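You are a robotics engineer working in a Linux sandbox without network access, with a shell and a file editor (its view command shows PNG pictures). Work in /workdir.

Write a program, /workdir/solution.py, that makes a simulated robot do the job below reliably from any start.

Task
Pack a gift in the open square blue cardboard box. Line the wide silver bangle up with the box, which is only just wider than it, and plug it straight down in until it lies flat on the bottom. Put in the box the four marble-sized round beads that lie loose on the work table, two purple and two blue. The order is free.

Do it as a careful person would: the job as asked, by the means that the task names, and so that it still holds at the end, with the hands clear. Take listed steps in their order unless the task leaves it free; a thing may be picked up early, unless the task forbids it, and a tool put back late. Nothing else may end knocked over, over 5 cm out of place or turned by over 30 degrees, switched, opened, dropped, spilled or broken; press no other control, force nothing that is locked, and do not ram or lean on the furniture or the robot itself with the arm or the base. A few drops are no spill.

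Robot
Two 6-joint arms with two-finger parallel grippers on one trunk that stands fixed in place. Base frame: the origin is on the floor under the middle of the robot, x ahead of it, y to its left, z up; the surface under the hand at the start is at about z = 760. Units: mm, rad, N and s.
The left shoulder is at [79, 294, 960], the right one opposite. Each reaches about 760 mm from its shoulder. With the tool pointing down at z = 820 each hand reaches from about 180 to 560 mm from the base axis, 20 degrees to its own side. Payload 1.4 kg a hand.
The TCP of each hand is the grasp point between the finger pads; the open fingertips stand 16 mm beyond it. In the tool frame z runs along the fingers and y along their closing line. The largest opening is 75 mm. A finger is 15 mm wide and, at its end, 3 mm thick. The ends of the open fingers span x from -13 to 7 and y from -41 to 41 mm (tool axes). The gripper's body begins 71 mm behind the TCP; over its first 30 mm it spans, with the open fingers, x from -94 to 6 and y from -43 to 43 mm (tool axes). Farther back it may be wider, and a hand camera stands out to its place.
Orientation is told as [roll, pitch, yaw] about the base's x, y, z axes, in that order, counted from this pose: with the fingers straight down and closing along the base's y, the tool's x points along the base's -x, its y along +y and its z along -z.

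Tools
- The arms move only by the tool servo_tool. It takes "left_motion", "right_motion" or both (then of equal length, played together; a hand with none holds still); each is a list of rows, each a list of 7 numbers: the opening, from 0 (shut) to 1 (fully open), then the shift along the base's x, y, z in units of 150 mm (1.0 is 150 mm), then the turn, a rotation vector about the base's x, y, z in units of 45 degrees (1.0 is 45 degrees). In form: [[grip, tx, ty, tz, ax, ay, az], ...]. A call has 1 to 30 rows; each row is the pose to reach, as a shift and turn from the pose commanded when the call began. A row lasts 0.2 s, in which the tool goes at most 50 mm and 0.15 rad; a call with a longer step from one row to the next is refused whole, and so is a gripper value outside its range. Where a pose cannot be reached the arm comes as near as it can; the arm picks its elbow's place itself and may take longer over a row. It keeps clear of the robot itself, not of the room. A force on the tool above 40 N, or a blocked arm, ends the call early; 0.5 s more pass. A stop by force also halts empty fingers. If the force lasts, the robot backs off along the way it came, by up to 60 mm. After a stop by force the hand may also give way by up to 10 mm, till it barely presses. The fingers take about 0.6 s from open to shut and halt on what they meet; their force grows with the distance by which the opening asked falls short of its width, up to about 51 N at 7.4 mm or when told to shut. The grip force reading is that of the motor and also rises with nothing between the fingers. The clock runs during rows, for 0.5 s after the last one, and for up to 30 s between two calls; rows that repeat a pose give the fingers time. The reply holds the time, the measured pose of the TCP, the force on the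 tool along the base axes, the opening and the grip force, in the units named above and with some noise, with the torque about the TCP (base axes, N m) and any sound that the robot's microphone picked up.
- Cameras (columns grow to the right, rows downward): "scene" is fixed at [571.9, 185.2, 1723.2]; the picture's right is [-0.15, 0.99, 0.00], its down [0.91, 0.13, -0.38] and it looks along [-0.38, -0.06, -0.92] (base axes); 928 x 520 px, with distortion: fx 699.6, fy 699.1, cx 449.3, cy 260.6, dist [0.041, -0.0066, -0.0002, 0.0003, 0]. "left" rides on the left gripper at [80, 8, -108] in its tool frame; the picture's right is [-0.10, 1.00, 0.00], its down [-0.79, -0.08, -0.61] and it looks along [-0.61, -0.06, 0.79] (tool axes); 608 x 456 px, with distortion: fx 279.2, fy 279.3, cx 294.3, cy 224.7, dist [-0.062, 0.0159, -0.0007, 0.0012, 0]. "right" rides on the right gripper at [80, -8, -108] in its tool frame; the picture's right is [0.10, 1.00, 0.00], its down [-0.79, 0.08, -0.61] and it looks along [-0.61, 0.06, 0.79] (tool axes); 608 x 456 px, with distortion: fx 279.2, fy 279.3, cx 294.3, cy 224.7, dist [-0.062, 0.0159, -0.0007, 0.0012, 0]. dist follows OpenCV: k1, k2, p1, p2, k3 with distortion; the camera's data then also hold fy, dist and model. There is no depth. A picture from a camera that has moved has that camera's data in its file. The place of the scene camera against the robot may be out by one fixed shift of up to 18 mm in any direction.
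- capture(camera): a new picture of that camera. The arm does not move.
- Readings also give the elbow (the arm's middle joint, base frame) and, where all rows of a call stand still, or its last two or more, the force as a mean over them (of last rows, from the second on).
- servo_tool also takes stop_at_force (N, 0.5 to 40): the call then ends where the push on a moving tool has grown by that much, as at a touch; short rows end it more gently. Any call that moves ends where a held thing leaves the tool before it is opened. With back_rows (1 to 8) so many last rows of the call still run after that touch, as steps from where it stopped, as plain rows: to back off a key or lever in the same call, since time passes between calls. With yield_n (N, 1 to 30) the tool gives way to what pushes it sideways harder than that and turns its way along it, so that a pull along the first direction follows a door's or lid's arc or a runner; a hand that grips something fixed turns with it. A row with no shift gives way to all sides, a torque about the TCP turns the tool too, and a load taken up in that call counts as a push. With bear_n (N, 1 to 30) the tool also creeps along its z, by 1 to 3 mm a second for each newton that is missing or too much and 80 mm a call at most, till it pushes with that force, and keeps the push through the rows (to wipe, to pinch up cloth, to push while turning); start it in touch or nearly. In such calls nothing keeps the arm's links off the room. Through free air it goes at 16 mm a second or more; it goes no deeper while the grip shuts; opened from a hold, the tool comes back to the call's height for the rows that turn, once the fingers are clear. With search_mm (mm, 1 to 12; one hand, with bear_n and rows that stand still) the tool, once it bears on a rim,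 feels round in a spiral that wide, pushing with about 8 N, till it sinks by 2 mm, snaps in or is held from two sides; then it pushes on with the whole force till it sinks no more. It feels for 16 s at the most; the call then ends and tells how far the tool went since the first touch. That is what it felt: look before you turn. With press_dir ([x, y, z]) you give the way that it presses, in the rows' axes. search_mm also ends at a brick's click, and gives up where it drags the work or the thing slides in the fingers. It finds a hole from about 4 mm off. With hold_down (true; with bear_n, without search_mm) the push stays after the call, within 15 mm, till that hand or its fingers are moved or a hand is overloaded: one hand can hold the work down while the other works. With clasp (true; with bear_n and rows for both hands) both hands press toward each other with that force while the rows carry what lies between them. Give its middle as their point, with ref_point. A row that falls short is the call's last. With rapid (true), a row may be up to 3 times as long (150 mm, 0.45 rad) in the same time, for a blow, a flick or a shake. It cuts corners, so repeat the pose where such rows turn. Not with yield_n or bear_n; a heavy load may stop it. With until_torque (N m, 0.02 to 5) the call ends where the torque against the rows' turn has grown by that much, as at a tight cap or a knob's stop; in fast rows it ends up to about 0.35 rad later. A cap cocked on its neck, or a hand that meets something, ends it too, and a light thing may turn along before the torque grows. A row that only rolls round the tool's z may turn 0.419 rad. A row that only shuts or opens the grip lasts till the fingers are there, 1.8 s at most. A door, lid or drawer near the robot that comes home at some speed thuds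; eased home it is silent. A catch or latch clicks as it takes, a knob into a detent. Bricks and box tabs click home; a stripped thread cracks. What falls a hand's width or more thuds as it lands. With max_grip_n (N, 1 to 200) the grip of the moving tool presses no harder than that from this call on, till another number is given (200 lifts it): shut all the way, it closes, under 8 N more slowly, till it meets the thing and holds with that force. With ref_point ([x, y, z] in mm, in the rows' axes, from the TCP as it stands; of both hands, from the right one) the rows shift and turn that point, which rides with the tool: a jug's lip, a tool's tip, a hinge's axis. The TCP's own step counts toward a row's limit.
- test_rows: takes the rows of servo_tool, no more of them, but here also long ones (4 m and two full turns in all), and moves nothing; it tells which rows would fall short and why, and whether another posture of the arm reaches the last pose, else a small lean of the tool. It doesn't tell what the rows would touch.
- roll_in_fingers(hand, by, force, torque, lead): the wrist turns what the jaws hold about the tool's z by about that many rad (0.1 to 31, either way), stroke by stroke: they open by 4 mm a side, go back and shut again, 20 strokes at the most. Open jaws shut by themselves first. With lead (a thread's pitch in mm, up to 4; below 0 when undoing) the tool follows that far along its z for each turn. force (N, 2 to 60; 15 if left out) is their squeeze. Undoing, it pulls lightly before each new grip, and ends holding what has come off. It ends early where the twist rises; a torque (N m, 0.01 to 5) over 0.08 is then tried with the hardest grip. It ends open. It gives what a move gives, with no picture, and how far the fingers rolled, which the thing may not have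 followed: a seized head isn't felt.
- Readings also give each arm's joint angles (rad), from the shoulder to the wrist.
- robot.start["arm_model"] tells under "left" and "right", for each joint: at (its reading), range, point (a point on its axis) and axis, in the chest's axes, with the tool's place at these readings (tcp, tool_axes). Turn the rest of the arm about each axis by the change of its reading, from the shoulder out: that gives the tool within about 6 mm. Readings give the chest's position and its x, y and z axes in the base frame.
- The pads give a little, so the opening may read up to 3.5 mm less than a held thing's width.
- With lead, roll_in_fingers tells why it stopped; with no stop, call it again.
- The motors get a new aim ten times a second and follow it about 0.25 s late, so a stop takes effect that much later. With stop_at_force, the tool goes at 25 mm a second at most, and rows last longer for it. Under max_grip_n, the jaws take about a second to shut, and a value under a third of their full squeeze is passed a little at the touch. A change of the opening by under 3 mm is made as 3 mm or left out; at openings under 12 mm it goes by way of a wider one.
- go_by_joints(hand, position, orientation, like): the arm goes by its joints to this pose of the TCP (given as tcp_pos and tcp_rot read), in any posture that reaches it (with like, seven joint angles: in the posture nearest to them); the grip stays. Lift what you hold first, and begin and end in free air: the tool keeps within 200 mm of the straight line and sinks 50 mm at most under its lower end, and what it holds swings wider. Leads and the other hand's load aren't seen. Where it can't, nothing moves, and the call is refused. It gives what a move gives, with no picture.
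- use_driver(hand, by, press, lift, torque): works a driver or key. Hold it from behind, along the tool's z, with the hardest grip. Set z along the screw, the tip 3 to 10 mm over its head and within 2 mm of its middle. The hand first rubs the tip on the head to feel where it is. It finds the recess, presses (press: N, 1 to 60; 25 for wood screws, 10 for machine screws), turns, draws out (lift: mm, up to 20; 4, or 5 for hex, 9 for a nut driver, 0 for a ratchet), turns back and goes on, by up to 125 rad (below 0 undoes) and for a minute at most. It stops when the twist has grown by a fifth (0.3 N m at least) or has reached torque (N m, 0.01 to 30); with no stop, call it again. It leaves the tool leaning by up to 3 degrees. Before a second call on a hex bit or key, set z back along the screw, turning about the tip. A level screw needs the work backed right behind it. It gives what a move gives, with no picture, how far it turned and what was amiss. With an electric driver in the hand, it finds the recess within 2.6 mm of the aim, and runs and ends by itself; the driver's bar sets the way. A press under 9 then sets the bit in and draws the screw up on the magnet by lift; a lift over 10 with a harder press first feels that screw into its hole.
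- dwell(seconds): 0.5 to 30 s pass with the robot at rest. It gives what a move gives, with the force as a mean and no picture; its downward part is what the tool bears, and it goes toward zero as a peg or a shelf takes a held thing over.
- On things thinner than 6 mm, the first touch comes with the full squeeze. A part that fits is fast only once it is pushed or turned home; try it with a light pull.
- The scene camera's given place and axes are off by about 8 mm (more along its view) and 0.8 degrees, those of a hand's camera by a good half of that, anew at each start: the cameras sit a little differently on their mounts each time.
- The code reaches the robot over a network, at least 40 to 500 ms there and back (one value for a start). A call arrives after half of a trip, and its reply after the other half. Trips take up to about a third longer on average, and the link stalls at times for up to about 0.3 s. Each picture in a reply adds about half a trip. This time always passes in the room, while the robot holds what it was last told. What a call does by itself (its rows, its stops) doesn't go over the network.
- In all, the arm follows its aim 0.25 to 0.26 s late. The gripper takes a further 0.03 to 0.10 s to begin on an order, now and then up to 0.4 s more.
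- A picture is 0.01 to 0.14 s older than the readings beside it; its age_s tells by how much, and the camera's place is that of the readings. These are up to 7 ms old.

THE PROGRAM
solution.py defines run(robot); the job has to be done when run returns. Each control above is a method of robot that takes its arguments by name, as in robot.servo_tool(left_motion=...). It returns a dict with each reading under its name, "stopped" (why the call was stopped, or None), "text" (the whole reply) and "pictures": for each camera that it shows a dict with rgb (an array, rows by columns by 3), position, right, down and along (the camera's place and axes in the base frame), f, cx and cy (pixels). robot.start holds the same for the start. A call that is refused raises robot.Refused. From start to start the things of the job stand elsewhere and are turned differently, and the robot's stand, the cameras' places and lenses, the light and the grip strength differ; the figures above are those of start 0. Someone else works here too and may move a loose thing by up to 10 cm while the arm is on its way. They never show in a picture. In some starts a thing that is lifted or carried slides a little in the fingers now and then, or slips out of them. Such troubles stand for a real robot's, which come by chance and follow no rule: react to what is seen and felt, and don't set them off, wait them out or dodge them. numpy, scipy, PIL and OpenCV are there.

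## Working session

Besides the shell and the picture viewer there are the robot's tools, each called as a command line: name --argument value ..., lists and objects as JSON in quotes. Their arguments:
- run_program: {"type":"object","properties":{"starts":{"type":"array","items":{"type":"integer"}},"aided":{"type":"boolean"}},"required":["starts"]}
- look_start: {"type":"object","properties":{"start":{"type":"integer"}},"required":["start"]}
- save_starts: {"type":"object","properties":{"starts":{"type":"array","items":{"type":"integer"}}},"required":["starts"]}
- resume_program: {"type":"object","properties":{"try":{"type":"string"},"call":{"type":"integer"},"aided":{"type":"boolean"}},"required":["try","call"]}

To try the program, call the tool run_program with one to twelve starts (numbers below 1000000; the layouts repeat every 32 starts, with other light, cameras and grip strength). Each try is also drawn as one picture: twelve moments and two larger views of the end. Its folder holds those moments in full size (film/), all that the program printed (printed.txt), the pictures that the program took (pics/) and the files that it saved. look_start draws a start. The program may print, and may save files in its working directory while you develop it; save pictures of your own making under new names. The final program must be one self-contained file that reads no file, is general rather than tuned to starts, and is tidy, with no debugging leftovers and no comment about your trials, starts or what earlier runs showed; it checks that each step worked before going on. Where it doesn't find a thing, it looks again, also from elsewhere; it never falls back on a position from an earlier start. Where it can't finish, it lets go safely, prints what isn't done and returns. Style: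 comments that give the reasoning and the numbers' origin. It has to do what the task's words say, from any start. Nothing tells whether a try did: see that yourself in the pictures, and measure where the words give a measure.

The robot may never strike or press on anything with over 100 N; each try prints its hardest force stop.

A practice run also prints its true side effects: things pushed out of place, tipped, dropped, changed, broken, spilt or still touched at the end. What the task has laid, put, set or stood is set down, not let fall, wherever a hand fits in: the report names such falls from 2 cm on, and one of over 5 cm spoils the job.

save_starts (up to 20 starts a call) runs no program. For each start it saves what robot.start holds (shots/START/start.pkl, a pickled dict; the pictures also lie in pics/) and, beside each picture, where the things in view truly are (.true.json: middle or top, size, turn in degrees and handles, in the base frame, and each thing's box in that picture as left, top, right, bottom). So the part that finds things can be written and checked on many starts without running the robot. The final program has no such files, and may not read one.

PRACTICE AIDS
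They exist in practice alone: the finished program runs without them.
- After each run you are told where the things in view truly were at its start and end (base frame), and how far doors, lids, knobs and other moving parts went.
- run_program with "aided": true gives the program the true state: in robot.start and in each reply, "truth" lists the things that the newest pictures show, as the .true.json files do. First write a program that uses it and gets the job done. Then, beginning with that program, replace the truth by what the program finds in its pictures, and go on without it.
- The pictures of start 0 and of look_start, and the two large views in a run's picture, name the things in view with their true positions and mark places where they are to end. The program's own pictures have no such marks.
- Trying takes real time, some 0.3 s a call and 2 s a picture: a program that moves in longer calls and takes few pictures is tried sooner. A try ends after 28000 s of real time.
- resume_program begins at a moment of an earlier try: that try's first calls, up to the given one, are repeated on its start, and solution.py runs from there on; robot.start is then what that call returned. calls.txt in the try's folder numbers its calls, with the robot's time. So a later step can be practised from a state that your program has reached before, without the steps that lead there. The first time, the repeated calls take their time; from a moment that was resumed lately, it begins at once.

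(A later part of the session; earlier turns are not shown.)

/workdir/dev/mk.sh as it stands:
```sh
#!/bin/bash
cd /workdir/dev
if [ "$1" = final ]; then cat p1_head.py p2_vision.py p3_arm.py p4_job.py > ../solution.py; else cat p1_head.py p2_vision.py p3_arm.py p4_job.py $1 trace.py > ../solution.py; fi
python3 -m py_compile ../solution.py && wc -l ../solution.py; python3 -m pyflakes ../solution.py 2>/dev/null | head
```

run_program --starts '[128,132,111,140,130]' --aided true

```text
start 128: the program ran to its end; ended at 311 s after 253 calls; force stops 0; side effects: none; picture: runs/039_start128/film.png
truly, at the start (base frame, mm): silver bangle middle [436.0, 153.0, 769.0], turned 56.0 degrees; gift box middle [299.0, 93.0, 773.0], turned -158.0 degrees; large amethyst bead middle [273.0, -19.0, 768.0], turned 113.0 degrees; large amethyst bead middle [311.0, 436.0, 768.0], turned -63.0 degrees; large lapis bead middle [455.0, -203.0, 768.0], turned 22.0 degrees; large lapis bead middle [425.0, -38.0, 768.0], turned -152.0 degrees; chain-nose pliers middle [580.0, 147.0, 764.0], turned -90.0 degrees; round pendant blank middle [566.0, -32.0, 761.0], turned -90.0 degrees; flat-nose pliers middle [607.0, 373.0, 764.0], turned -18.0 degrees; chain-nose pliers handle middle [616.0, 155.0, 764.0], turned to -0.0 degrees (shut 17.0, open 0.0); peacock pendant middle [588.0, 47.0, 766.0], turned -90.0 degrees; turquoise bead middle [575.0, 455.0, 764.0], turned -43.0 degrees; stone bead link middle [609.0, 63.0, 764.0], turned 90.0 degrees; flat-nose pliers handle middle [610.0, 408.0, 764.0], turned to -0.0 degrees (shut 17.0, open 0.0); stone bead link middle [609.0, 32.0, 764.0], turned -90.0 degrees; wire-wrapped silk bead middle [633.0, 84.0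, 765.0], turned -128.0 degrees
truly, at the end (base frame, mm): silver bangle middle [309.0, 106.0, 773.0], turned 24.0 degrees; gift box middle [309.0, 106.0, 773.0], turned -168.0 degrees; large amethyst bead middle [290.0, 118.0, 772.0], turned 121.0 degrees; large amethyst bead middle [307.0, 111.0, 772.0], turned -138.0 degrees; large lapis bead middle [325.0, 124.0, 772.0], turned 89.0 degrees; large lapis bead middle [293.0, 89.0, 772.0], turned -131.0 degrees; leather polishing block middle [570.0, -480.0, 772.0], turned -20.0 degrees; turquoise bead middle [575.0, 455.0, 764.0], turned -43.0 degrees; copper disc middle [565.0, 635.0, 761.0], turned -90.0 degrees; steel bench block middle [590.0, 570.0, 769.0], turned -84.0 degrees; flat-nose pliers middle [607.0, 373.0, 764.0], turned -18.0 degrees; flat-nose pliers handle middle [610.0, 408.0, 764.0], turned to -0.0 degrees (shut 17.0, open 0.0); copper disc middle [605.0, 650.0, 761.0], turned -90.0 degrees; howlite bead middle [560.0, -305.0, 764.0], turned 4.0 degrees; measuring jug middle [620.0, -680.0, 832.0], turned 155.0 degrees
truly, parts that move: chain-nose pliers handle turns from 17 (shut) to 0 (open) degrees: -0 at the start, -0 to -0 on the way, -0 at the end; flat-nose pliers handle turns from 17 (shut) to 0 (open) degrees: -0 at the start, -0 to -0 on the way, -0 at the end; caliper slide slides from 0 (shut) to 100 (open) mm: 22 at the start, 22 to 22 on the way, 22 at the end; round-nose pliers handle turns from 17 (shut) to 0 (open) degrees: -0 at the start, -0 to -0 on the way, -0 at the end; kitchen scale tare button slides from 0 (shut) to 2 (open) mm: -0 at the start, -0 to -0 on the way, -0 at the end
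phase scene blind

start 132: the program ran to its end; ended at 166 s after 113 calls; force stops 0; side effects: none; picture: runs/039_start132/film.png
truly, at the start (base frame, mm): silver bangle middle [415.0, 219.0, 769.0], turned -154.0 degrees; gift box middle [400.0, 99.0, 773.0], turned -13.0 degrees; large amethyst bead middle [444.0, -73.0, 768.0], turned 154.0 degrees; large amethyst bead middle [374.0, 376.0, 768.0], turned 71.0 degrees; large lapis bead middle [326.0, -343.0, 768.0], turned -115.0 degrees; large lapis bead middle [351.0, -215.0, 768.0], turned 129.0 degrees; round pendant blank middle [616.0, -32.0, 761.0], turned -90.0 degrees; round-nose pliers handle middle [639.0, -215.0, 764.0], turned to -0.0 degrees (shut 17.0, open 0.0); round-nose pliers middle [663.0, -242.0, 764.0], turned 28.0 degrees; peacock pendant middle [638.0, 47.0, 766.0], turned -90.0 degrees; stone bead link middle [659.0, 32.0, 764.0], turned -90.0 degrees; wire-wrapped silk bead middle [676.0, 6.0, 765.0], turned -91.0 degrees; stone bead link middle [689.0, -18.0, 764.0], turned 174.0 degrees
truly, at the end (base frame, mm): silver bangle middle [387.0, 95.0, 773.0], turned -171.0 degrees; gift box middle [387.0, 95.0, 773.0], turned -13.0 degrees; large amethyst bead middle [444.0, -73.0, 768.0], turned 154.0 degrees; large amethyst bead middle [374.0, 376.0, 768.0], turned 71.0 degrees; large lapis bead middle [326.0, -343.0, 768.0], turned -115.0 degrees; large lapis bead middle [351.0, -215.0, 768.0], turned 129.0 degrees; leather polishing block middle [620.0, -480.0, 772.0], turned -20.0 degrees; turquoise bead middle [625.0, 455.0, 764.0], turned -43.0 degrees; copper disc middle [615.0, 635.0, 761.0], turned -90.0 degrees; steel bench block middle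 [640.0, 570.0, 769.0], turned -84.0 degrees; howlite bead middle [610.0, -305.0, 764.0], turned 4.0 degrees; flat-nose pliers middle [657.0, 373.0, 764.0], turned -18.0 degrees
truly, parts that move: round-nose pliers handle turns from 17 (shut) to 0 (open) degrees: -0 at the start, -0 to -0 on the way, -0 at the end; chain-nose pliers handle turns from 17 (shut) to 0 (open) degrees: -0 at the start, -0 to -0 on the way, -0 at the end; flat-nose pliers handle turns from 17 (shut) to 0 (open) degrees: -0 at the start, -0 to -0 on the way, -0 at the end
phase dip twice
injected
injected
Not done: only 0 of the 4 beads are seen in the box.

start 111: the program ran to its end; ended at 358 s after 273 calls; force stops 0; side effects: none; picture: runs/039_start111/film.png
truly, at the start (base frame, mm): silver bangle middle [408.0, 97.0, 769.0], turned 87.0 degrees; gift box middle [532.0, 51.0, 773.0], turned -129.0 degrees; large amethyst bead middle [437.0, -213.0, 768.0], turned -2.0 degrees; large amethyst bead middle [446.0, 235.0, 768.0], turned 82.0 degrees; large lapis bead middle [376.0, -332.0, 768.0], turned -77.0 degrees; large lapis bead middle [478.0, -110.0, 768.0], turned 12.0 degrees; chain-nose pliers middle [630.0, 97.0, 764.0], turned -90.0 degrees; round pendant blank middle [616.0, -82.0, 761.0], turned -90.0 degrees; peacock pendant middle [638.0, -3.0, 766.0], turned -90.0 degrees; chain-nose pliers handle middle [666.0, 105.0, 764.0], turned to -0.0 degrees (shut 17.0, open 0.0); round-nose pliers handle middle [639.0, -265.0, 764.0], turned to -0.0 degrees (shut 17.0, open 0.0); stone bead link middle [659.0, 13.0, 764.0], turned 90.0 degrees; stone bead link middle [659.0, -18.0, 764.0], turned -90.0 degrees; wire-wrapped silk bead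 middle [676.0, -44.0, 765.0], turned -91.0 degrees; wire-wrapped silk bead middle [683.0, 34.0, 765.0], turned -128.0 degrees; flat-nose pliers middle [657.0, 323.0, 764.0], turned -18.0 degrees
truly, at the end (base frame, mm): silver bangle middle [530.0, 60.0, 773.0], turned 91.0 degrees; gift box middle [530.0, 60.0, 773.0], turned -128.0 degrees; large amethyst bead middle [545.0, 72.0, 772.0], turned 63.0 degrees; large amethyst bead middle [548.0, 44.0, 772.0], turned 87.0 degrees; large lapis bead middle [517.0, 67.0, 772.0], turned 6.0 degrees; large lapis bead middle [533.0, 51.0, 772.0], turned 65.0 degrees; leather polishing block middle [620.0, -530.0, 772.0], turned -20.0 degrees; copper disc middle [615.0, 585.0, 761.0], turned -90.0 degrees; steel bench block middle [640.0, 520.0, 769.0], turned -84.0 degrees; turquoise bead middle [625.0, 405.0, 764.0], turned -43.0 degrees; howlite bead middle [610.0, -355.0, 764.0], turned 4.0 degrees
truly, parts that move: chain-nose pliers handle turns from 17 (shut) to 0 (open) degrees: -0 at the start, -0 to -0 on the way, -0 at the end; round-nose pliers handle turns from 17 (shut) to 0 (open) degrees: -0 at the start, -0 to -0 on the way, -0 at the end; flat-nose pliers handle turns from 17 (shut) to 0 (open) degrees: -0 at the start, -0 to -0 on the way, -0 at the end; caliper slide slides from 0 (shut) to 100 (open) mm: 22 at the start, 22 to 22 on the way, 22 at the end
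phase scene no box

start 140: the program ran to its end; ended at 233 s after 273 calls; force stops 0; side effects: none; picture: runs/039_start140/film.png
truly, at the start (base frame, mm): silver bangle middle [317.0, 110.0, 769.0], turned 102.0 degrees; gift box middle [351.0, -75.0, 773.0], turned -127.0 degrees; large amethyst bead middle [365.0, -308.0, 768.0], turned -19.0 degrees; large amethyst bead middle [334.0, 379.0, 768.0], turned -110.0 degrees; large lapis bead middle [441.0, -377.0, 768.0], turned 156.0 degrees; large lapis bead middle [341.0, -158.0, 768.0], turned 65.0 degrees; howlite bead middle [560.0, -355.0, 764.0], turned 4.0 degrees; round-nose pliers handle middle [589.0, -265.0, 764.0], turned to -0.0 degrees (shut 17.0, open 0.0); round-nose pliers middle [613.0, -292.0, 764.0], turned 28.0 degrees; round pendant blank middle [566.0, -82.0, 761.0], turned -90.0 degrees; chain-nose pliers middle [580.0, 97.0, 764.0], turned -90.0 degrees; peacock pendant middle [588.0, -3.0, 766.0], turned -90.0 degrees; chain-nose pliers handle middle [616.0, 105.0, 764.0], turned to -0.0 degrees (shut 17.0, open 0.0); stone bead link middle [609.0, -18.0, 764.0], turned -90.0 degrees; wire-wrapped silk bead middle [626.0, -44.0, 765.0], turned -91.0 degrees; wire-wrapped silk bead middle [633.0, 34.0, 765.0], turned -128.0 degrees
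truly, at the end (base frame, mm): silver bangle middle [352.0, -82.0, 773.0], turned 82.0 degrees; gift box middle [352.0, -82.0, 773.0], turned -129.0 degrees; large amethyst bead middle [341.0, -102.0, 772.0], turned -20.0 degrees; large amethyst bead middle [343.0, -68.0, 772.0], turned -175.0 degrees; large lapis bead middle [363.0, -102.0, 772.0], turned -153.0 degrees; large lapis bead middle [363.0, -81.0, 772.0], turned 16.0 degrees; leather polishing block middle [570.0, -530.0, 772.0], turned -20.0 degrees; howlite bead middle [560.0, -355.0, 764.0], turned 4.0 degrees; round-nose pliers middle [613.0, -292.0, 764.0], turned 28.0 degrees
truly, parts that move: round-nose pliers handle turns from 17 (shut) to 0 (open) degrees: -0 at the start, -0 to -0 on the way, -0 at the end; chain-nose pliers handle turns from 17 (shut) to 0 (open) degrees: -0 at the start, -0 to -0 on the way, -0 at the end; flat-nose pliers handle turns from 17 (shut) to 0 (open) degrees: -0 at the start, -0 to -0 on the way, -0 at the end
phase bead twice
injected
injected

start 130: the program ran to its end; ended at 200 s after 142 calls; force stops 0; side effects: none; picture: runs/039_start130/film.png
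truly, at the start (base frame, mm): silver bangle middle [484.0, 127.0, 769.0], turned -60.0 degrees; gift box middle [496.0, 6.0, 773.0], turned 68.0 degrees; large amethyst bead middle [495.0, -247.0, 768.0], turned -170.0 degrees; large amethyst bead middle [401.0, 363.0, 768.0], turned 63.0 degrees; large lapis bead middle [361.0, -200.0, 768.0], turned 163.0 degrees; large lapis bead middle [478.0, -115.0, 768.0], turned -39.0 degrees; round pendant blank middle [616.0, -132.0, 761.0], turned -90.0 degrees; chain-nose pliers middle [630.0, 47.0, 764.0], turned -90.0 degrees; flat-nose pliers middle [657.0, 273.0, 764.0], turned -18.0 degrees; peacock pendant middle [638.0, -53.0, 766.0], turned -90.0 degrees; chain-nose pliers handle middle [666.0, 55.0, 764.0], turned to -0.0 degrees (shut 17.0, open 0.0); round-nose pliers handle middle [639.0, -315.0, 764.0], turned to -0.0 degrees (shut 17.0, open 0.0); stone bead link middle [659.0, -68.0, 764.0], turned -90.0 degrees; flat-nose pliers handle middle [660.0, 308.0, 764.0], turned to -0.0 degrees (shut 17.0, open 0.0); stone bead link middle [659.0, -37.0, 764.0], turned 90.0 degrees; wire-wrapped silk bead middle [676.0, -94.0, 765.0], turned -91.0 degrees
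truly, at the end (base frame, mm): silver bangle middle [473.0, 4.0, 773.0], turned -71.0 degrees; gift box middle [473.0, 4.0, 773.0], turned 68.0 degrees; large amethyst bead middle [495.0, -247.0, 768.0], turned -170.0 degrees; large amethyst bead middle [401.0, 363.0, 768.0], turned 63.0 degrees; large lapis bead middle [361.0, -200.0, 768.0], turned 163.0 degrees; large lapis bead middle [478.0, -115.0, 768.0], turned -39.0 degrees; howlite bead middle [610.0, -405.0, 764.0], turned 4.0 degrees
truly, parts that move: chain-nose pliers handle turns from 17 (shut) to 0 (open) degrees: -0 at the start, -0 to -0 on the way, -0 at the end; round-nose pliers handle turns from 17 (shut) to 0 (open) degrees: -0 at the start, -0 to -0 on the way, -0 at the end; flat-nose pliers handle turns from 17 (shut) to 0 (open) degrees: -0 at the start, -0 to -0 on the way, -0 at the end
phase dip twice
injected
injected
neither arm reaches what is left
neither arm reaches what is left
Not done: only 0 of the 4 beads are seen in the box.
```

```bash
cd /workdir/dev; ./mk.sh
```

```text
1694 ../solution.py
```

run_program --starts '[160,161,162,163,164,165,166,167,168,169,173,175]'

```text
start 160: the program ran to its end; ended at 207 s after 168 calls; force stops 0; side effects: none; picture: runs/040_start160/film.png
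truly, at the start (base frame, mm): silver bangle middle [436.0, 153.0, 769.0], turned 56.0 degrees; gift box middle [299.0, 93.0, 773.0], turned -158.0 degrees; large amethyst bead middle [273.0, -19.0, 768.0], turned 113.0 degrees; large amethyst bead middle [311.0, 436.0, 768.0], turned -63.0 degrees; large lapis bead middle [455.0, -203.0, 768.0], turned 22.0 degrees; large lapis bead middle [425.0, -38.0, 768.0], turned -152.0 degrees; chain-nose pliers middle [580.0, 147.0, 764.0], turned -90.0 degrees; round pendant blank middle [566.0, -32.0, 761.0], turned -90.0 degrees; flat-nose pliers middle [607.0, 373.0, 764.0], turned -18.0 degrees; chain-nose pliers handle middle [616.0, 155.0, 764.0], turned to -0.0 degrees (shut 17.0, open 0.0); peacock pendant middle [588.0, 47.0, 766.0], turned -90.0 degrees; flat-nose pliers handle middle [610.0, 408.0, 764.0], turned to -0.0 degrees (shut 17.0, open 0.0); stone bead link middle [609.0, 63.0, 764.0], turned 90.0 degrees; stone bead link middle [609.0, 32.0, 764.0], turned -90.0 degrees; wire-wrapped silk bead middle [633.0, 84.0, 765.0], turned -128.0 degrees; round-nose pliers handle middle [589.0, -215.0, 764.0], turned to -0.0 degrees (shut 17.0, open 0.0)
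truly, at the end (base frame, mm): silver bangle middle [309.0, 128.0, 773.0], turned 14.0 degrees; gift box middle [309.0, 127.0, 773.0], turned -178.0 degrees; large amethyst bead middle [332.0, 121.0, 772.0], turned -169.0 degrees; large amethyst bead middle [305.0, 151.0, 772.0], turned 94.0 degrees; large lapis bead middle [319.0, 142.0, 772.0], turned 136.0 degrees; large lapis bead middle [304.0, 126.0, 772.0], turned 130.0 degrees; leather polishing block middle [570.0, -480.0, 772.0], turned -20.0 degrees; howlite bead middle [560.0, -305.0, 764.0], turned 4.0 degrees; measuring jug middle [620.0, -680.0, 832.0], turned 155.0 degrees
truly, parts that move: chain-nose pliers handle turns from 17 (shut) to 0 (open) degrees: -0 at the start, -0 to -0 on the way, -0 at the end; flat-nose pliers handle turns from 17 (shut) to 0 (open) degrees: -0 at the start, -0 to -0 on the way, -0 at the end; round-nose pliers handle turns from 17 (shut) to 0 (open) degrees: -0 at the start, -0 to -0 on the way, -0 at the end; kitchen scale tare button slides from 0 (shut) to 2 (open) mm: -0 at the start, -0 to -0 on the way, -0 at the end

start 161: the program ran to its end; ended at 216 s after 156 calls; force stops 0; side effects: none; picture: runs/040_start161/film.png
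truly, at the start (base frame, mm): silver bangle middle [380.0, 260.0, 769.0], turned 3.0 degrees; gift box middle [414.0, 48.0, 773.0], turned -94.0 degrees; large amethyst bead middle [313.0, -301.0, 768.0], turned 20.0 degrees; large amethyst bead middle [266.0, 387.0, 768.0], turned 56.0 degrees; large lapis bead middle [296.0, -238.0, 768.0], turned -101.0 degrees; large lapis bead middle [287.0, -132.0, 768.0], turned -18.0 degrees; round pendant blank middle [566.0, -82.0, 761.0], turned -90.0 degrees; round-nose pliers handle middle [589.0, -265.0, 764.0], turned to -0.0 degrees (shut 17.0, open 0.0); peacock pendant middle [588.0, -2.0, 766.0], turned -90.0 degrees; turquoise bead middle [575.0, 405.0, 764.0], turned -43.0 degrees; copper disc middle [565.0, 585.0, 761.0], turned -90.0 degrees; steel bench block middle [590.0, 520.0, 769.0], turned -84.0 degrees; round-nose pliers middle [613.0, -292.0, 764.0], turned 28.0 degrees; stone bead link middle [609.0, -18.0, 764.0], turned -90.0 degrees; wire-wrapped silk bead middle [626.0, -43.0, 765.0], turned -91.0 degrees; stone bead link middle [639.0, -68.0, 764.0], turned 174.0 degrees
truly, at the end (base frame, mm): silver bangle middle [406.0, 43.0, 773.0], turned -25.0 degrees; gift box middle [407.0, 43.0, 773.0], turned -94.0 degrees; large amethyst bead middle [414.0, 39.0, 772.0], turned 66.0 degrees; large amethyst bead middle [393.0, 61.0, 772.0], turned 35.0 degrees; large lapis bead middle [399.0, 28.0, 772.0], turned -65.0 degrees; large lapis bead middle [423.0, 60.0, 772.0], turned -54.0 degrees; leather polishing block middle [570.0, -530.0, 772.0], turned -20.0 degrees; copper disc middle [565.0, 585.0, 761.0], turned -90.0 degrees; steel bench block middle [590.0, 520.0, 769.0], turned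 -84.0 degrees; howlite bead middle [560.0, -355.0, 764.0], turned 4.0 degrees; copper disc middle [605.0, 600.0, 761.0], turned -90.0 degrees; copper disc middle [632.0, 573.0, 761.0], turned -90.0 degrees; flat-nose pliers middle [607.0, 323.0, 764.0], turned -18.0 degrees; flat-nose pliers handle middle [610.0, 358.0, 764.0], turned to -0.0 degrees (shut 17.0, open 0.0); round-nose pliers middle [613.0, -292.0, 764.0], turned 28.0 degrees; measuring jug middle [620.0, -730.0, 832.0], turned 155.0 degrees
truly, parts that move: round-nose pliers handle turns from 17 (shut) to 0 (open) degrees: -0 at the start, -0 to -0 on the way, -0 at the end; flat-nose pliers handle turns from 17 (shut) to 0 (open) degrees: -0 at the start, -0 to -0 on the way, -0 at the end; chain-nose pliers handle turns from 17 (shut) to 0 (open) degrees: -0 at the start, -0 to -0 on the way, -0 at the end

start 162: the program ran to its end; ended at 290 s after 155 calls; force stops 0; side effects: none; picture: runs/040_start162/film.png
truly, at the start (base frame, mm): silver bangle middle [484.0, 127.0, 769.0], turned -60.0 degrees; gift box middle [496.0, 6.0, 773.0], turned 68.0 degrees; large amethyst bead middle [495.0, -247.0, 768.0], turned -170.0 degrees; large amethyst bead middle [401.0, 363.0, 768.0], turned 63.0 degrees; large lapis bead middle [361.0, -200.0, 768.0], turned 163.0 degrees; large lapis bead middle [478.0, -115.0, 768.0], turned -39.0 degrees; round pendant blank middle [616.0, -132.0, 761.0], turned -90.0 degrees; peacock pendant middle [638.0, -53.0, 766.0], turned -90.0 degrees; stone bead link middle [659.0, -68.0, 764.0], turned -90.0 degrees; stone bead link middle [659.0, -37.0, 764.0], turned 90.0 degrees; wire-wrapped silk bead middle [676.0, -94.0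, 765.0], turned -91.0 degrees; chain-nose pliers middle [630.0, 47.0, 764.0], turned -90.0 degrees; copper disc middle [615.0, 535.0, 761.0], turned -90.0 degrees; round-nose pliers handle middle [639.0, -315.0, 764.0], turned to -0.0 degrees (shut 17.0, open 0.0); stone bead link middle [689.0, -118.0, 764.0], turned 174.0 degrees; steel bench block middle [640.0, 470.0, 769.0], turned -84.0 degrees
truly, at the end (base frame, mm): silver bangle middle [479.0, 7.0, 773.0], turned -70.0 degrees; gift box middle [479.0, 7.0, 773.0], turned 68.0 degrees; large amethyst bead middle [469.0, 29.0, 772.0], turned -145.0 degrees; large amethyst bead middle [466.0, -3.0, 772.0], turned 26.0 degrees; large lapis bead middle [499.0, 16.0, 772.0], turned -174.0 degrees; large lapis bead middle [489.0, 0.0, 772.0], turned -28.0 degrees; leather polishing block middle [620.0, -580.0, 772.0], turned -20.0 degrees; howlite bead middle [610.0, -405.0, 764.0], turned 4.0 degrees
truly, parts that move: round-nose pliers handle turns from 17 (shut) to 0 (open) degrees: -0 at the start, -0 to -0 on the way, -0 at the end; chain-nose pliers handle turns from 17 (shut) to 0 (open) degrees: -0 at the start, -0 to -0 on the way, -0 at the end; flat-nose pliers handle turns from 17 (shut) to 0 (open) degrees: -0 at the start, -0 to -0 on the way, -0 at the end

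start 163: the program ran to its end; ended at 241 s after 170 calls; force stops 0; side effects: none; picture: runs/040_start163/film.png
truly, at the start (base frame, mm): silver bangle middle [518.0, 104.0, 769.0], turned 138.0 degrees; gift box middle [435.0, -146.0, 773.0], turned -68.0 degrees; large amethyst bead middle [323.0, -186.0, 768.0], turned -155.0 degrees; large amethyst bead middle [318.0, 111.0, 768.0], turned -5.0 degrees; large lapis bead middle [440.0, -237.0, 768.0], turned 9.0 degrees; large lapis bead middle [332.0, -87.0, 768.0], turned 64.0 degrees; round pendant blank middle [616.0, -132.0, 761.0], turned -90.0 degrees; round-nose pliers handle middle [639.0, -315.0, 764.0], turned to -0.0 degrees (shut 17.0, open 0.0); peacock pendant middle [638.0, -53.0, 766.0], turned -90.0 degrees; howlite bead middle [610.0, -405.0, 764.0], turned 4.0 degrees; round-nose pliers middle [663.0, -342.0, 764.0], turned 28.0 degrees; steel bench block middle [640.0, 470.0, 769.0], turned -84.0 degrees; stone bead link middle [659.0, -68.0, 764.0], turned -90.0 degrees; wire-wrapped silk bead middle [676.0, -94.0, 765.0], turned -91.0 degrees; stone bead link middle [689.0, -118.0, 764.0], turned 174.0 degrees; stone bead link middle [659.0, -37.0, 764.0], turned 90.0 degrees
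truly, at the end (base frame, mm): silver bangle middle [415.0, -143.0, 773.0], turned 97.0 degrees; gift box middle [415.0, -143.0, 773.0], turned -69.0 degrees; large amethyst bead middle [399.0, -152.0, 772.0], turned -154.0 degrees; large amethyst bead middle [418.0, -154.0, 772.0], turned -39.0 degrees; large lapis bead middle [429.0, -129.0, 772.0], turned 7.0 degrees; large lapis bead middle [405.0, -121.0, 772.0], turned 28.0 degrees; leather polishing block middle [620.0, -580.0, 772.0], turned -20.0 degrees; howlite bead middle [610.0, -405.0, 764.0], turned 4.0 degrees
truly, parts that move: round-nose pliers handle turns from 17 (shut) to 0 (open) degrees: -0 at the start, -0 to -0 on the way, -0 at the end; chain-nose pliers handle turns from 17 (shut) to 0 (open) degrees: -0 at the start, -0 to -0 on the way, -0 at the end; flat-nose pliers handle turns from 17 (shut) to 0 (open) degrees: -0 at the start, -0 to -0 on the way, -0 at the end

start 164: the program ran to its end; ended at 240 s after 157 calls; force stops 0; side effects: none; picture: runs/040_start164/film.png
truly, at the start (base frame, mm): silver bangle middle [415.0, 219.0, 769.0], turned -154.0 degrees; gift box middle [400.0, 99.0, 773.0], turned -13.0 degrees; large amethyst bead middle [444.0, -73.0, 768.0], turned 154.0 degrees; large amethyst bead middle [374.0, 376.0, 768.0], turned 71.0 degrees; large lapis bead middle [326.0, -343.0, 768.0], turned -115.0 degrees; large lapis bead middle [351.0, -215.0, 768.0], turned 129.0 degrees; chain-nose pliers middle [630.0, 147.0, 764.0], turned -90.0 degrees; chain-nose pliers handle middle [666.0, 155.0, 764.0], turned to -0.0 degrees (shut 17.0, open 0.0); round pendant blank middle [616.0, -32.0, 761.0], turned -90.0 degrees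; peacock pendant middle [638.0, 47.0, 766.0], turned -90.0 degrees; round-nose pliers handle middle [639.0, -215.0, 764.0], turned to -0.0 degrees (shut 17.0, open 0.0); stone bead link middle [659.0, 63.0, 764.0], turned 90.0 degrees; flat-nose pliers middle [657.0, 373.0, 764.0], turned -18.0 degrees; wire-wrapped silk bead middle [683.0, 84.0, 765.0], turned -128.0 degrees; round-nose pliers middle [663.0, -242.0, 764.0], turned 28.0 degrees; flat-nose pliers handle middle [660.0, 408.0, 764.0], turned to -0.0 degrees (shut 17.0, open 0.0)
truly, at the end (base frame, mm): silver bangle middle [380.0, 94.0, 773.0], turned -171.0 degrees; gift box middle [380.0, 93.0, 773.0], turned -13.0 degrees; large amethyst bead middle [379.0, 92.0, 772.0], turned 175.0 degrees; large amethyst bead middle [361.0, 108.0, 772.0], turned 72.0 degrees; large lapis bead middle [394.0, 106.0, 772.0], turned -39.0 degrees; large lapis bead middle [398.0, 82.0, 772.0], turned 149.0 degrees; leather polishing block middle [620.0, -480.0, 772.0], turned -20.0 degrees; turquoise bead middle [625.0, 455.0, 764.0], turned -43.0 degrees; copper disc middle [615.0, 635.0, 761.0], turned -90.0 degrees; steel bench block middle [640.0, 570.0, 769.0], turned -84.0 degrees; flat-nose pliers middle [657.0, 373.0, 764.0], turned -18.0 degrees; howlite bead middle [610.0, -305.0, 764.0], turned 4.0 degrees
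truly, parts that move: chain-nose pliers handle turns from 17 (shut) to 0 (open) degrees: -0 at the start, -0 to -0 on the way, -0 at the end; round-nose pliers handle turns from 17 (shut) to 0 (open) degrees: -0 at the start, -0 to -0 on the way, -0 at the end; flat-nose pliers handle turns from 17 (shut) to 0 (open) degrees: -0 at the start, -0 to -0 on the way, -0 at the end; kitchen scale tare button slides from 0 (shut) to 2 (open) mm: -0 at the start, -0 to -0 on the way, -0 at the end

start 165: the program ran to its end; ended at 215 s after 166 calls; force stops 0; side effects: none; picture: runs/040_start165/film.png
truly, at the start (base frame, mm): silver bangle middle [390.0, 85.0, 769.0], turned -42.0 degrees; gift box middle [354.0, -109.0, 773.0], turned 83.0 degrees; large amethyst bead middle [343.0, -247.0, 768.0], turned -40.0 degrees; large amethyst bead middle [446.0, 268.0, 768.0], turned 79.0 degrees; large lapis bead middle [406.0, -257.0, 768.0], turned -53.0 degrees; large lapis bead middle [422.0, -113.0, 768.0], turned 19.0 degrees; round pendant blank middle [616.0, -132.0, 761.0], turned -90.0 degrees; round-nose pliers handle middle [639.0, -315.0, 764.0], turned to -0.0 degrees (shut 17.0, open 0.0); howlite bead middle [610.0, -405.0, 764.0], turned 4.0 degrees; copper disc middle [615.0, 535.0, 761.0], turned -90.0 degrees; round-nose pliers middle [663.0, -342.0, 764.0], turned 28.0 degrees; peacock pendant middle [638.0, -53.0, 766.0], turned -90.0 degrees; steel bench block middle [640.0, 470.0, 769.0], turned -84.0 degrees; stone bead link middle [659.0, -68.0, 764.0], turned -90.0 degrees; wire-wrapped silk bead middle [676.0, -94.0, 765.0], turned -91.0 degrees; stone bead link middle [689.0, -118.0, 764.0], turned 174.0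 degrees
truly, at the end (base frame, mm): silver bangle middle [335.0, -32.0, 773.0], turned -60.0 degrees; gift box middle [335.0, -32.0, 773.0], turned 81.0 degrees; large amethyst bead middle [320.0, -48.0, 772.0], turned -12.0 degrees; large amethyst bead middle [321.0, -20.0, 772.0], turned 34.0 degrees; large lapis bead middle [349.0, -17.0, 772.0], turned -20.0 degrees; large lapis bead middle [336.0, -35.0, 772.0], turned 31.0 degrees; leather polishing block middle [620.0, -580.0, 772.0], turned -20.0 degrees; howlite bead middle [610.0, -405.0, 764.0], turned 4.0 degrees
truly, parts that move: round-nose pliers handle turns from 17 (shut) to 0 (open) degrees: -0 at the start, -0 to -0 on the way, -0 at the end; chain-nose pliers handle turns from 17 (shut) to 0 (open) degrees: -0 at the start, -0 to -0 on the way, -0 at the end; flat-nose pliers handle turns from 17 (shut) to 0 (open) degrees: -0 at the start, -0 to -0 on the way, -0 at the end

start 166: the program ran to its end; ended at 240 s after 148 calls; force stops 0; side effects: none; picture: runs/040_start166/film.png
truly, at the start (base frame, mm): silver bangle middle [572.0, 180.0, 769.0], turned 54.0 degrees; gift box middle [489.0, 11.0, 773.0], turned -121.0 degrees; large amethyst bead middle [529.0, -111.0, 768.0], turned -75.0 degrees; large amethyst bead middle [464.0, 362.0, 768.0], turned -29.0 degrees; large lapis bead middle [562.0, -248.0, 768.0], turned -148.0 degrees; large lapis bead middle [399.0, -128.0, 768.0], turned 121.0 degrees; round pendant blank middle [666.0, -82.0, 761.0], turned -90.0 degrees
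truly, at the end (base frame, mm): silver bangle middle [469.0, 11.0, 773.0], turned 39.0 degrees; gift box middle [469.0, 11.0, 773.0], turned -114.0 degrees; large amethyst bead middle [475.0, 20.0, 772.0], turned -58.0 degrees; large amethyst bead middle [450.0, 19.0, 772.0], turned -79.0 degrees; large lapis bead middle [490.0, 0.0, 772.0], turned -108.0 degrees; large lapis bead middle [459.0, 5.0, 772.0], turned 132.0 degrees
truly, parts that move: chain-nose pliers handle turns from 17 (shut) to 0 (open) degrees: -0 at the start, -0 to -0 on the way, -0 at the end; flat-nose pliers handle turns from 17 (shut) to 0 (open) degrees: -0 at the start, -0 to -0 on the way, -0 at the end; round-nose pliers handle turns from 17 (shut) to 0 (open) degrees: -0 at the start, -0 to -0 on the way, -0 at the end; kitchen scale tare button slides from 0 (shut) to 2 (open) mm: -0 at the start, -0 to -0 on the way, -0 at the end

start 167: the program ran to its end; ended at 219 s after 175 calls; force stops 0; side effects: none; picture: runs/040_start167/film.png
truly, at the start (base frame, mm): silver bangle middle [425.0, 197.0, 769.0], turned -160.0 degrees; gift box middle [360.0, -37.0, 773.0], turned -1.0 degrees; large amethyst bead middle [357.0, -112.0, 768.0], turned -134.0 degrees; large amethyst bead middle [455.0, 306.0, 768.0], turned -79.0 degrees; large lapis bead middle [328.0, -175.0, 768.0], turned -144.0 degrees; large lapis bead middle [364.0, -180.0, 768.0], turned 100.0 degrees; round pendant blank middle [566.0, -82.0, 761.0], turned -90.0 degrees; round-nose pliers handle middle [589.0, -265.0, 764.0], turned to -0.0 degrees (shut 17.0, open 0.0); peacock pendant middle [588.0, -2.0, 766.0], turned -90.0 degrees; round-nose pliers middle [613.0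, -292.0, 764.0], turned 28.0 degrees; stone bead link middle [609.0, -18.0, 764.0], turned -90.0 degrees; wire-wrapped silk bead middle [626.0, -43.0, 765.0], turned -91.0 degrees; turquoise bead middle [575.0, 405.0, 764.0], turned -43.0 degrees; stone bead link middle [639.0, -68.0, 764.0], turned 174.0 degrees; stone bead link middle [609.0, 13.0, 764.0], turned 90.0 degrees; steel bench block middle [590.0, 520.0, 769.0], turned -84.0 degrees
truly, at the end (base frame, mm): silver bangle middle [368.0, -22.0, 773.0], turned 168.0 degrees; gift box middle [368.0, -22.0, 773.0], turned 0.0 degrees; large amethyst bead middle [376.0, -27.0, 772.0], turned -124.0 degrees; large amethyst bead middle [345.0, -23.0, 772.0], turned -115.0 degrees; large lapis bead middle [357.0, -33.0, 772.0], turned -127.0 degrees; large lapis bead middle [389.0, -14.0, 772.0], turned 159.0 degrees; copper disc middle [565.0, 585.0, 761.0], turned -90.0 degrees; steel bench block middle [590.0, 520.0, 769.0], turned -84.0 degrees; howlite bead middle [560.0, -355.0, 764.0], turned 4.0 degrees; turquoise bead middle [575.0, 405.0, 764.0], turned -43.0 degrees; copper disc middle [605.0, 600.0, 761.0], turned -90.0 degrees; copper disc middle [632.0, 573.0, 761.0], turned -90.0 degrees; flat-nose pliers middle [607.0, 323.0, 764.0], turned -18.0 degrees; flat-nose pliers handle middle [610.0, 358.0, 764.0], turned to -0.0 degrees (shut 17.0, open 0.0); round-nose pliers middle [613.0, -292.0, 764.0], turned 28.0 degrees
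truly, parts that move: round-nose pliers handle turns from 17 (shut) to 0 (open) degrees: -0 at the start, -0 to -0 on the way, -0 at the end; flat-nose pliers handle turns from 17 (shut) to 0 (open) degrees: -0 at the start, -0 to -0 on the way, -0 at the end; chain-nose pliers handle turns from 17 (shut) to 0 (open) degrees: -0 at the start, -0 to -0 on the way, -0 at the end

start 168: the program ran to its end; ended at 232 s after 179 calls; force stops 0; side effects: none; picture: runs/040_start168/film.png
truly, at the start (base frame, mm): silver bangle middle [294.0, 197.0, 769.0], turned -124.0 degrees; gift box middle [453.0, 53.0, 773.0], turned 113.0 degrees; large amethyst bead middle [305.0, -223.0, 768.0], turned 53.0 degrees; large amethyst bead middle [284.0, 292.0, 768.0], turned -114.0 degrees; large lapis bead middle [456.0, -183.0, 768.0], turned -1.0 degrees; large lapis bead middle [285.0, -118.0, 768.0], turned -112.0 degrees; chain-nose pliers middle [580.0, 147.0, 764.0], turned -90.0 degrees; round pendant blank middle [566.0, -32.0, 761.0], turned -90.0 degrees; peacock pendant middle [588.0, 47.0, 766.0], turned -90.0 degrees; round-nose pliers handle middle [589.0, -215.0, 764.0], turned to -0.0 degrees (shut 17.0, open 0.0); chain-nose pliers handle middle [616.0, 155.0, 764.0], turned to -0.0 degrees (shut 17.0, open 0.0); stone bead link middle [609.0, 63.0, 764.0], turned 90.0 degrees; round-nose pliers middle [613.0, -242.0, 764.0], turned 28.0 degrees; stone bead link middle [609.0, 32.0, 764.0], turned -90.0 degrees; wire-wrapped silk bead middle [633.0, 84.0, 765.0], turned -128.0 degrees; wire-wrapped silk bead middle [626.0, 6.0, 765.0], turned -91.0 degrees
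truly, at the end (base frame, mm): silver bangle middle [457.0, 73.0, 773.0], turned -126.0 degrees; gift box middle [457.0, 73.0, 773.0], turned 119.0 degrees; large amethyst bead middle [458.0, 85.0, 772.0], turned 81.0 degrees; large amethyst bead middle [439.0, 71.0, 772.0], turned -98.0 degrees; large lapis bead middle [474.0, 89.0, 772.0], turned -4.0 degrees; large lapis bead middle [468.0, 54.0, 772.0], turned -73.0 degrees; leather polishing block middle [570.0, -480.0, 772.0], turned -20.0 degrees; howlite bead middle [560.0, -305.0, 764.0], turned 4.0 degrees; measuring jug middle [620.0, -680.0, 832.0], turned 155.0 degrees
truly, parts that move: round-nose pliers handle turns from 17 (shut) to 0 (open) degrees: -0 at the start, -0 to -0 on the way, -0 at the end; chain-nose pliers handle turns from 17 (shut) to 0 (open) degrees: -0 at the start, -0 to -0 on the way, -0 at the end; flat-nose pliers handle turns from 17 (shut) to 0 (open) degrees: -0 at the start, -0 to -0 on the way, -0 at the end

start 169: the program ran to its end; ended at 310 s after 217 calls; force stops 0; side effects: none; picture: runs/040_start169/film.png
truly, at the start (base frame, mm): silver bangle middle [544.0, 134.0, 769.0], turned 156.0 degrees; gift box middle [512.0, -90.0, 773.0], turned 17.0 degrees; large amethyst bead middle [360.0, -222.0, 768.0], turned 139.0 degrees; large amethyst bead middle [414.0, 418.0, 768.0], turned -131.0 degrees; large lapis bead middle [500.0, -366.0, 768.0], turned 116.0 degrees; large lapis bead middle [371.0, -1.0, 768.0], turned -74.0 degrees; round pendant blank middle [616.0, -82.0, 761.0], turned -90.0 degrees; round-nose pliers handle middle [639.0, -265.0, 764.0], turned to -0.0 degrees (shut 17.0, open 0.0); howlite bead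 middle [610.0, -355.0, 764.0], turned 4.0 degrees; round-nose pliers middle [663.0, -292.0, 764.0], turned 28.0 degrees; peacock pendant middle [638.0, -2.0, 766.0], turned -90.0 degrees; stone bead link middle [659.0, -18.0, 764.0], turned -90.0 degrees; wire-wrapped silk bead middle [676.0, -43.0, 765.0], turned -91.0 degrees; steel bench block middle [640.0, 520.0, 769.0], turned -84.0 degrees; stone bead link middle [689.0, -68.0, 764.0], turned 174.0 degrees; stone bead link middle [659.0, 13.0, 764.0], turned 90.0 degrees
truly, at the end (base frame, mm): silver bangle middle [457.0, -142.0, 773.0], turned 107.0 degrees; gift box middle [457.0, -142.0, 773.0], turned 17.0 degrees; large amethyst bead middle [440.0, -147.0, 772.0], turned 144.0 degrees; large amethyst bead middle [458.0, -150.0, 772.0], turned 147.0 degrees; large lapis bead middle [448.0, -126.0, 772.0], turned 130.0 degrees; large lapis bead middle [473.0, -126.0, 772.0], turned -67.0 degrees; leather polishing block middle [620.0, -530.0, 772.0], turned -20.0 degrees; howlite bead middle [610.0, -355.0, 764.0], turned 4.0 degrees
truly, parts that move: round-nose pliers handle turns from 17 (shut) to 0 (open) degrees: -0 at the start, -0 to -0 on the way, -0 at the end; chain-nose pliers handle turns from 17 (shut) to 0 (open) degrees: -0 at the start, -0 to -0 on the way, -0 at the end; kitchen scale tare button slides from 0 (shut) to 2 (open) mm: -0 at the start, -0 to -0 on the way, -0 at the end; flat-nose pliers handle turns from 17 (shut) to 0 (open) degrees: -0 at the start, -0 to -0 on the way, -0 at the end; caliper slide slides from 0 (shut) to 100 (open) mm: 22 at the start, 22 to 22 on the way, 22 at the end

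start 173: the program ran to its end; ended at 268 s after 182 calls; force stops 0; side effects: none; picture: runs/040_start173/film.png
truly, at the start (base frame, mm): silver bangle middle [450.0, 244.0, 769.0], turned 151.0 degrees; gift box middle [465.0, 106.0, 773.0], turned -38.0 degrees; large amethyst bead middle [374.0, -281.0, 768.0], turned -136.0 degrees; large amethyst bead middle [460.0, 329.0, 768.0], turned 127.0 degrees; large lapis bead middle [348.0, -203.0, 768.0], turned -134.0 degrees; large lapis bead middle [473.0, -84.0, 768.0], turned -108.0 degrees; chain-nose pliers middle [630.0, 147.0, 764.0], turned -90.0 degrees; chain-nose pliers handle middle [666.0, 155.0, 764.0], turned to -0.0 degrees (shut 17.0, open 0.0); peacock pendant middle [638.0, 48.0, 766.0], turned -90.0 degrees; stone bead link middle [659.0, 63.0, 764.0], turned 90.0 degrees; flat-nose pliers middle [657.0, 373.0, 764.0], turned -18.0 degrees; round pendant blank middle [616.0, -32.0, 761.0], turned -90.0 degrees; stone bead link middle [659.0, 32.0, 764.0], turned -90.0 degrees; wire-wrapped silk bead middle [683.0, 84.0, 765.0], turned -128.0 degrees; stone bead link middle [703.0, 100.0, 764.0], turned 45.0 degrees; flat-nose pliers handle middle [660.0, 408.0, 764.0], turned to -0.0 degrees (shut 17.0, open 0.0)
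truly, at the end (base frame, mm): silver bangle middle [460.0, 118.0, 773.0], turned 132.0 degrees; gift box middle [460.0, 118.0, 773.0], turned -37.0 degrees; large amethyst bead middle [454.0, 106.0, 772.0], turned -76.0 degrees; large amethyst bead middle [444.0, 123.0, 772.0], turned 97.0 degrees; large lapis bead middle [468.0, 127.0, 772.0], turned -82.0 degrees; large lapis bead middle [482.0, 117.0, 772.0], turned -95.0 degrees; leather polishing block middle [620.0, -480.0, 772.0], turned -20.0 degrees; howlite bead middle [610.0, -305.0, 764.0], turned 4.0 degrees
truly, parts that move: chain-nose pliers handle turns from 17 (shut) to 0 (open) degrees: -0 at the start, -0 to -0 on the way, -0 at the end; flat-nose pliers handle turns from 17 (shut) to 0 (open) degrees: -0 at the start, -0 to -0 on the way, -0 at the end; round-nose pliers handle turns from 17 (shut) to 0 (open) degrees: -0 at the start, -0 to -0 on the way, -0 at the end; kitchen scale tare button slides from 0 (shut) to 2 (open) mm: -0 at the start, -0 to -0 on the way, -0 at the end

start 175: the program ran to its end; ended at 297 s after 203 calls; force stops 0; side effects: none; picture: runs/040_start175/film.png
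truly, at the start (base frame, mm): silver bangle middle [408.0, 97.0, 769.0], turned 87.0 degrees; gift box middle [532.0, 51.0, 773.0], turned -129.0 degrees; large amethyst bead middle [437.0, -213.0, 768.0], turned -2.0 degrees; large amethyst bead middle [446.0, 235.0, 768.0], turned 82.0 degrees; large lapis bead middle [376.0, -332.0, 768.0], turned -76.0 degrees; large lapis bead middle [478.0, -110.0, 768.0], turned 12.0 degrees; chain-nose pliers middle [630.0, 97.0, 764.0], turned -90.0 degrees; round pendant blank middle [616.0, -82.0, 761.0], turned -90.0 degrees; peacock pendant middle [638.0, -2.0, 766.0], turned -90.0 degrees; chain-nose pliers handle middle [666.0, 105.0, 764.0], turned to -0.0 degrees (shut 17.0, open 0.0); stone bead link middle [659.0, 13.0, 764.0], turned 90.0 degrees; round-nose pliers handle middle [639.0, -265.0, 764.0], turned to -0.0 degrees (shut 17.0, open 0.0); stone bead link middle [659.0, -18.0, 764.0], turned -90.0 degrees; howlite bead middle [610.0, -355.0, 764.0], turned 4.0 degrees; wire-wrapped silk bead middle [683.0, 34.0, 765.0], turned -128.0 degrees; round-nose pliers middle [663.0, -292.0, 764.0], turned 28.0 degrees
truly, at the end (base frame, mm): silver bangle middle [521.0, 68.0, 773.0], turned 89.0 degrees; gift box middle [522.0, 68.0, 773.0], turned -130.0 degrees; large amethyst bead middle [528.0, 76.0, 772.0], turned 50.0 degrees; large amethyst bead middle [507.0, 75.0, 772.0], turned 64.0 degrees; large lapis bead middle [510.0, 47.0, 772.0], turned -28.0 degrees; large lapis bead middle [543.0, 57.0, 772.0], turned 47.0 degrees; leather polishing block middle [620.0, -530.0, 772.0], turned -20.0 degrees; howlite bead middle [610.0, -355.0, 764.0], turned 4.0 degrees
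truly, parts that move: chain-nose pliers handle turns from 17 (shut) to 0 (open) degrees: -0 at the start, -0 to -0 on the way, -0 at the end; round-nose pliers handle turns from 17 (shut) to 0 (open) degrees: -0 at the start, -0 to -0 on the way, -0 at the end; flat-nose pliers handle turns from 17 (shut) to 0 (open) degrees: -0 at the start, -0 to -0 on the way, -0 at the end; kitchen scale tare button slides from 0 (shut) to 2 (open) mm: -0 at the start, -0 to -0 on the way, -0 at the end
```

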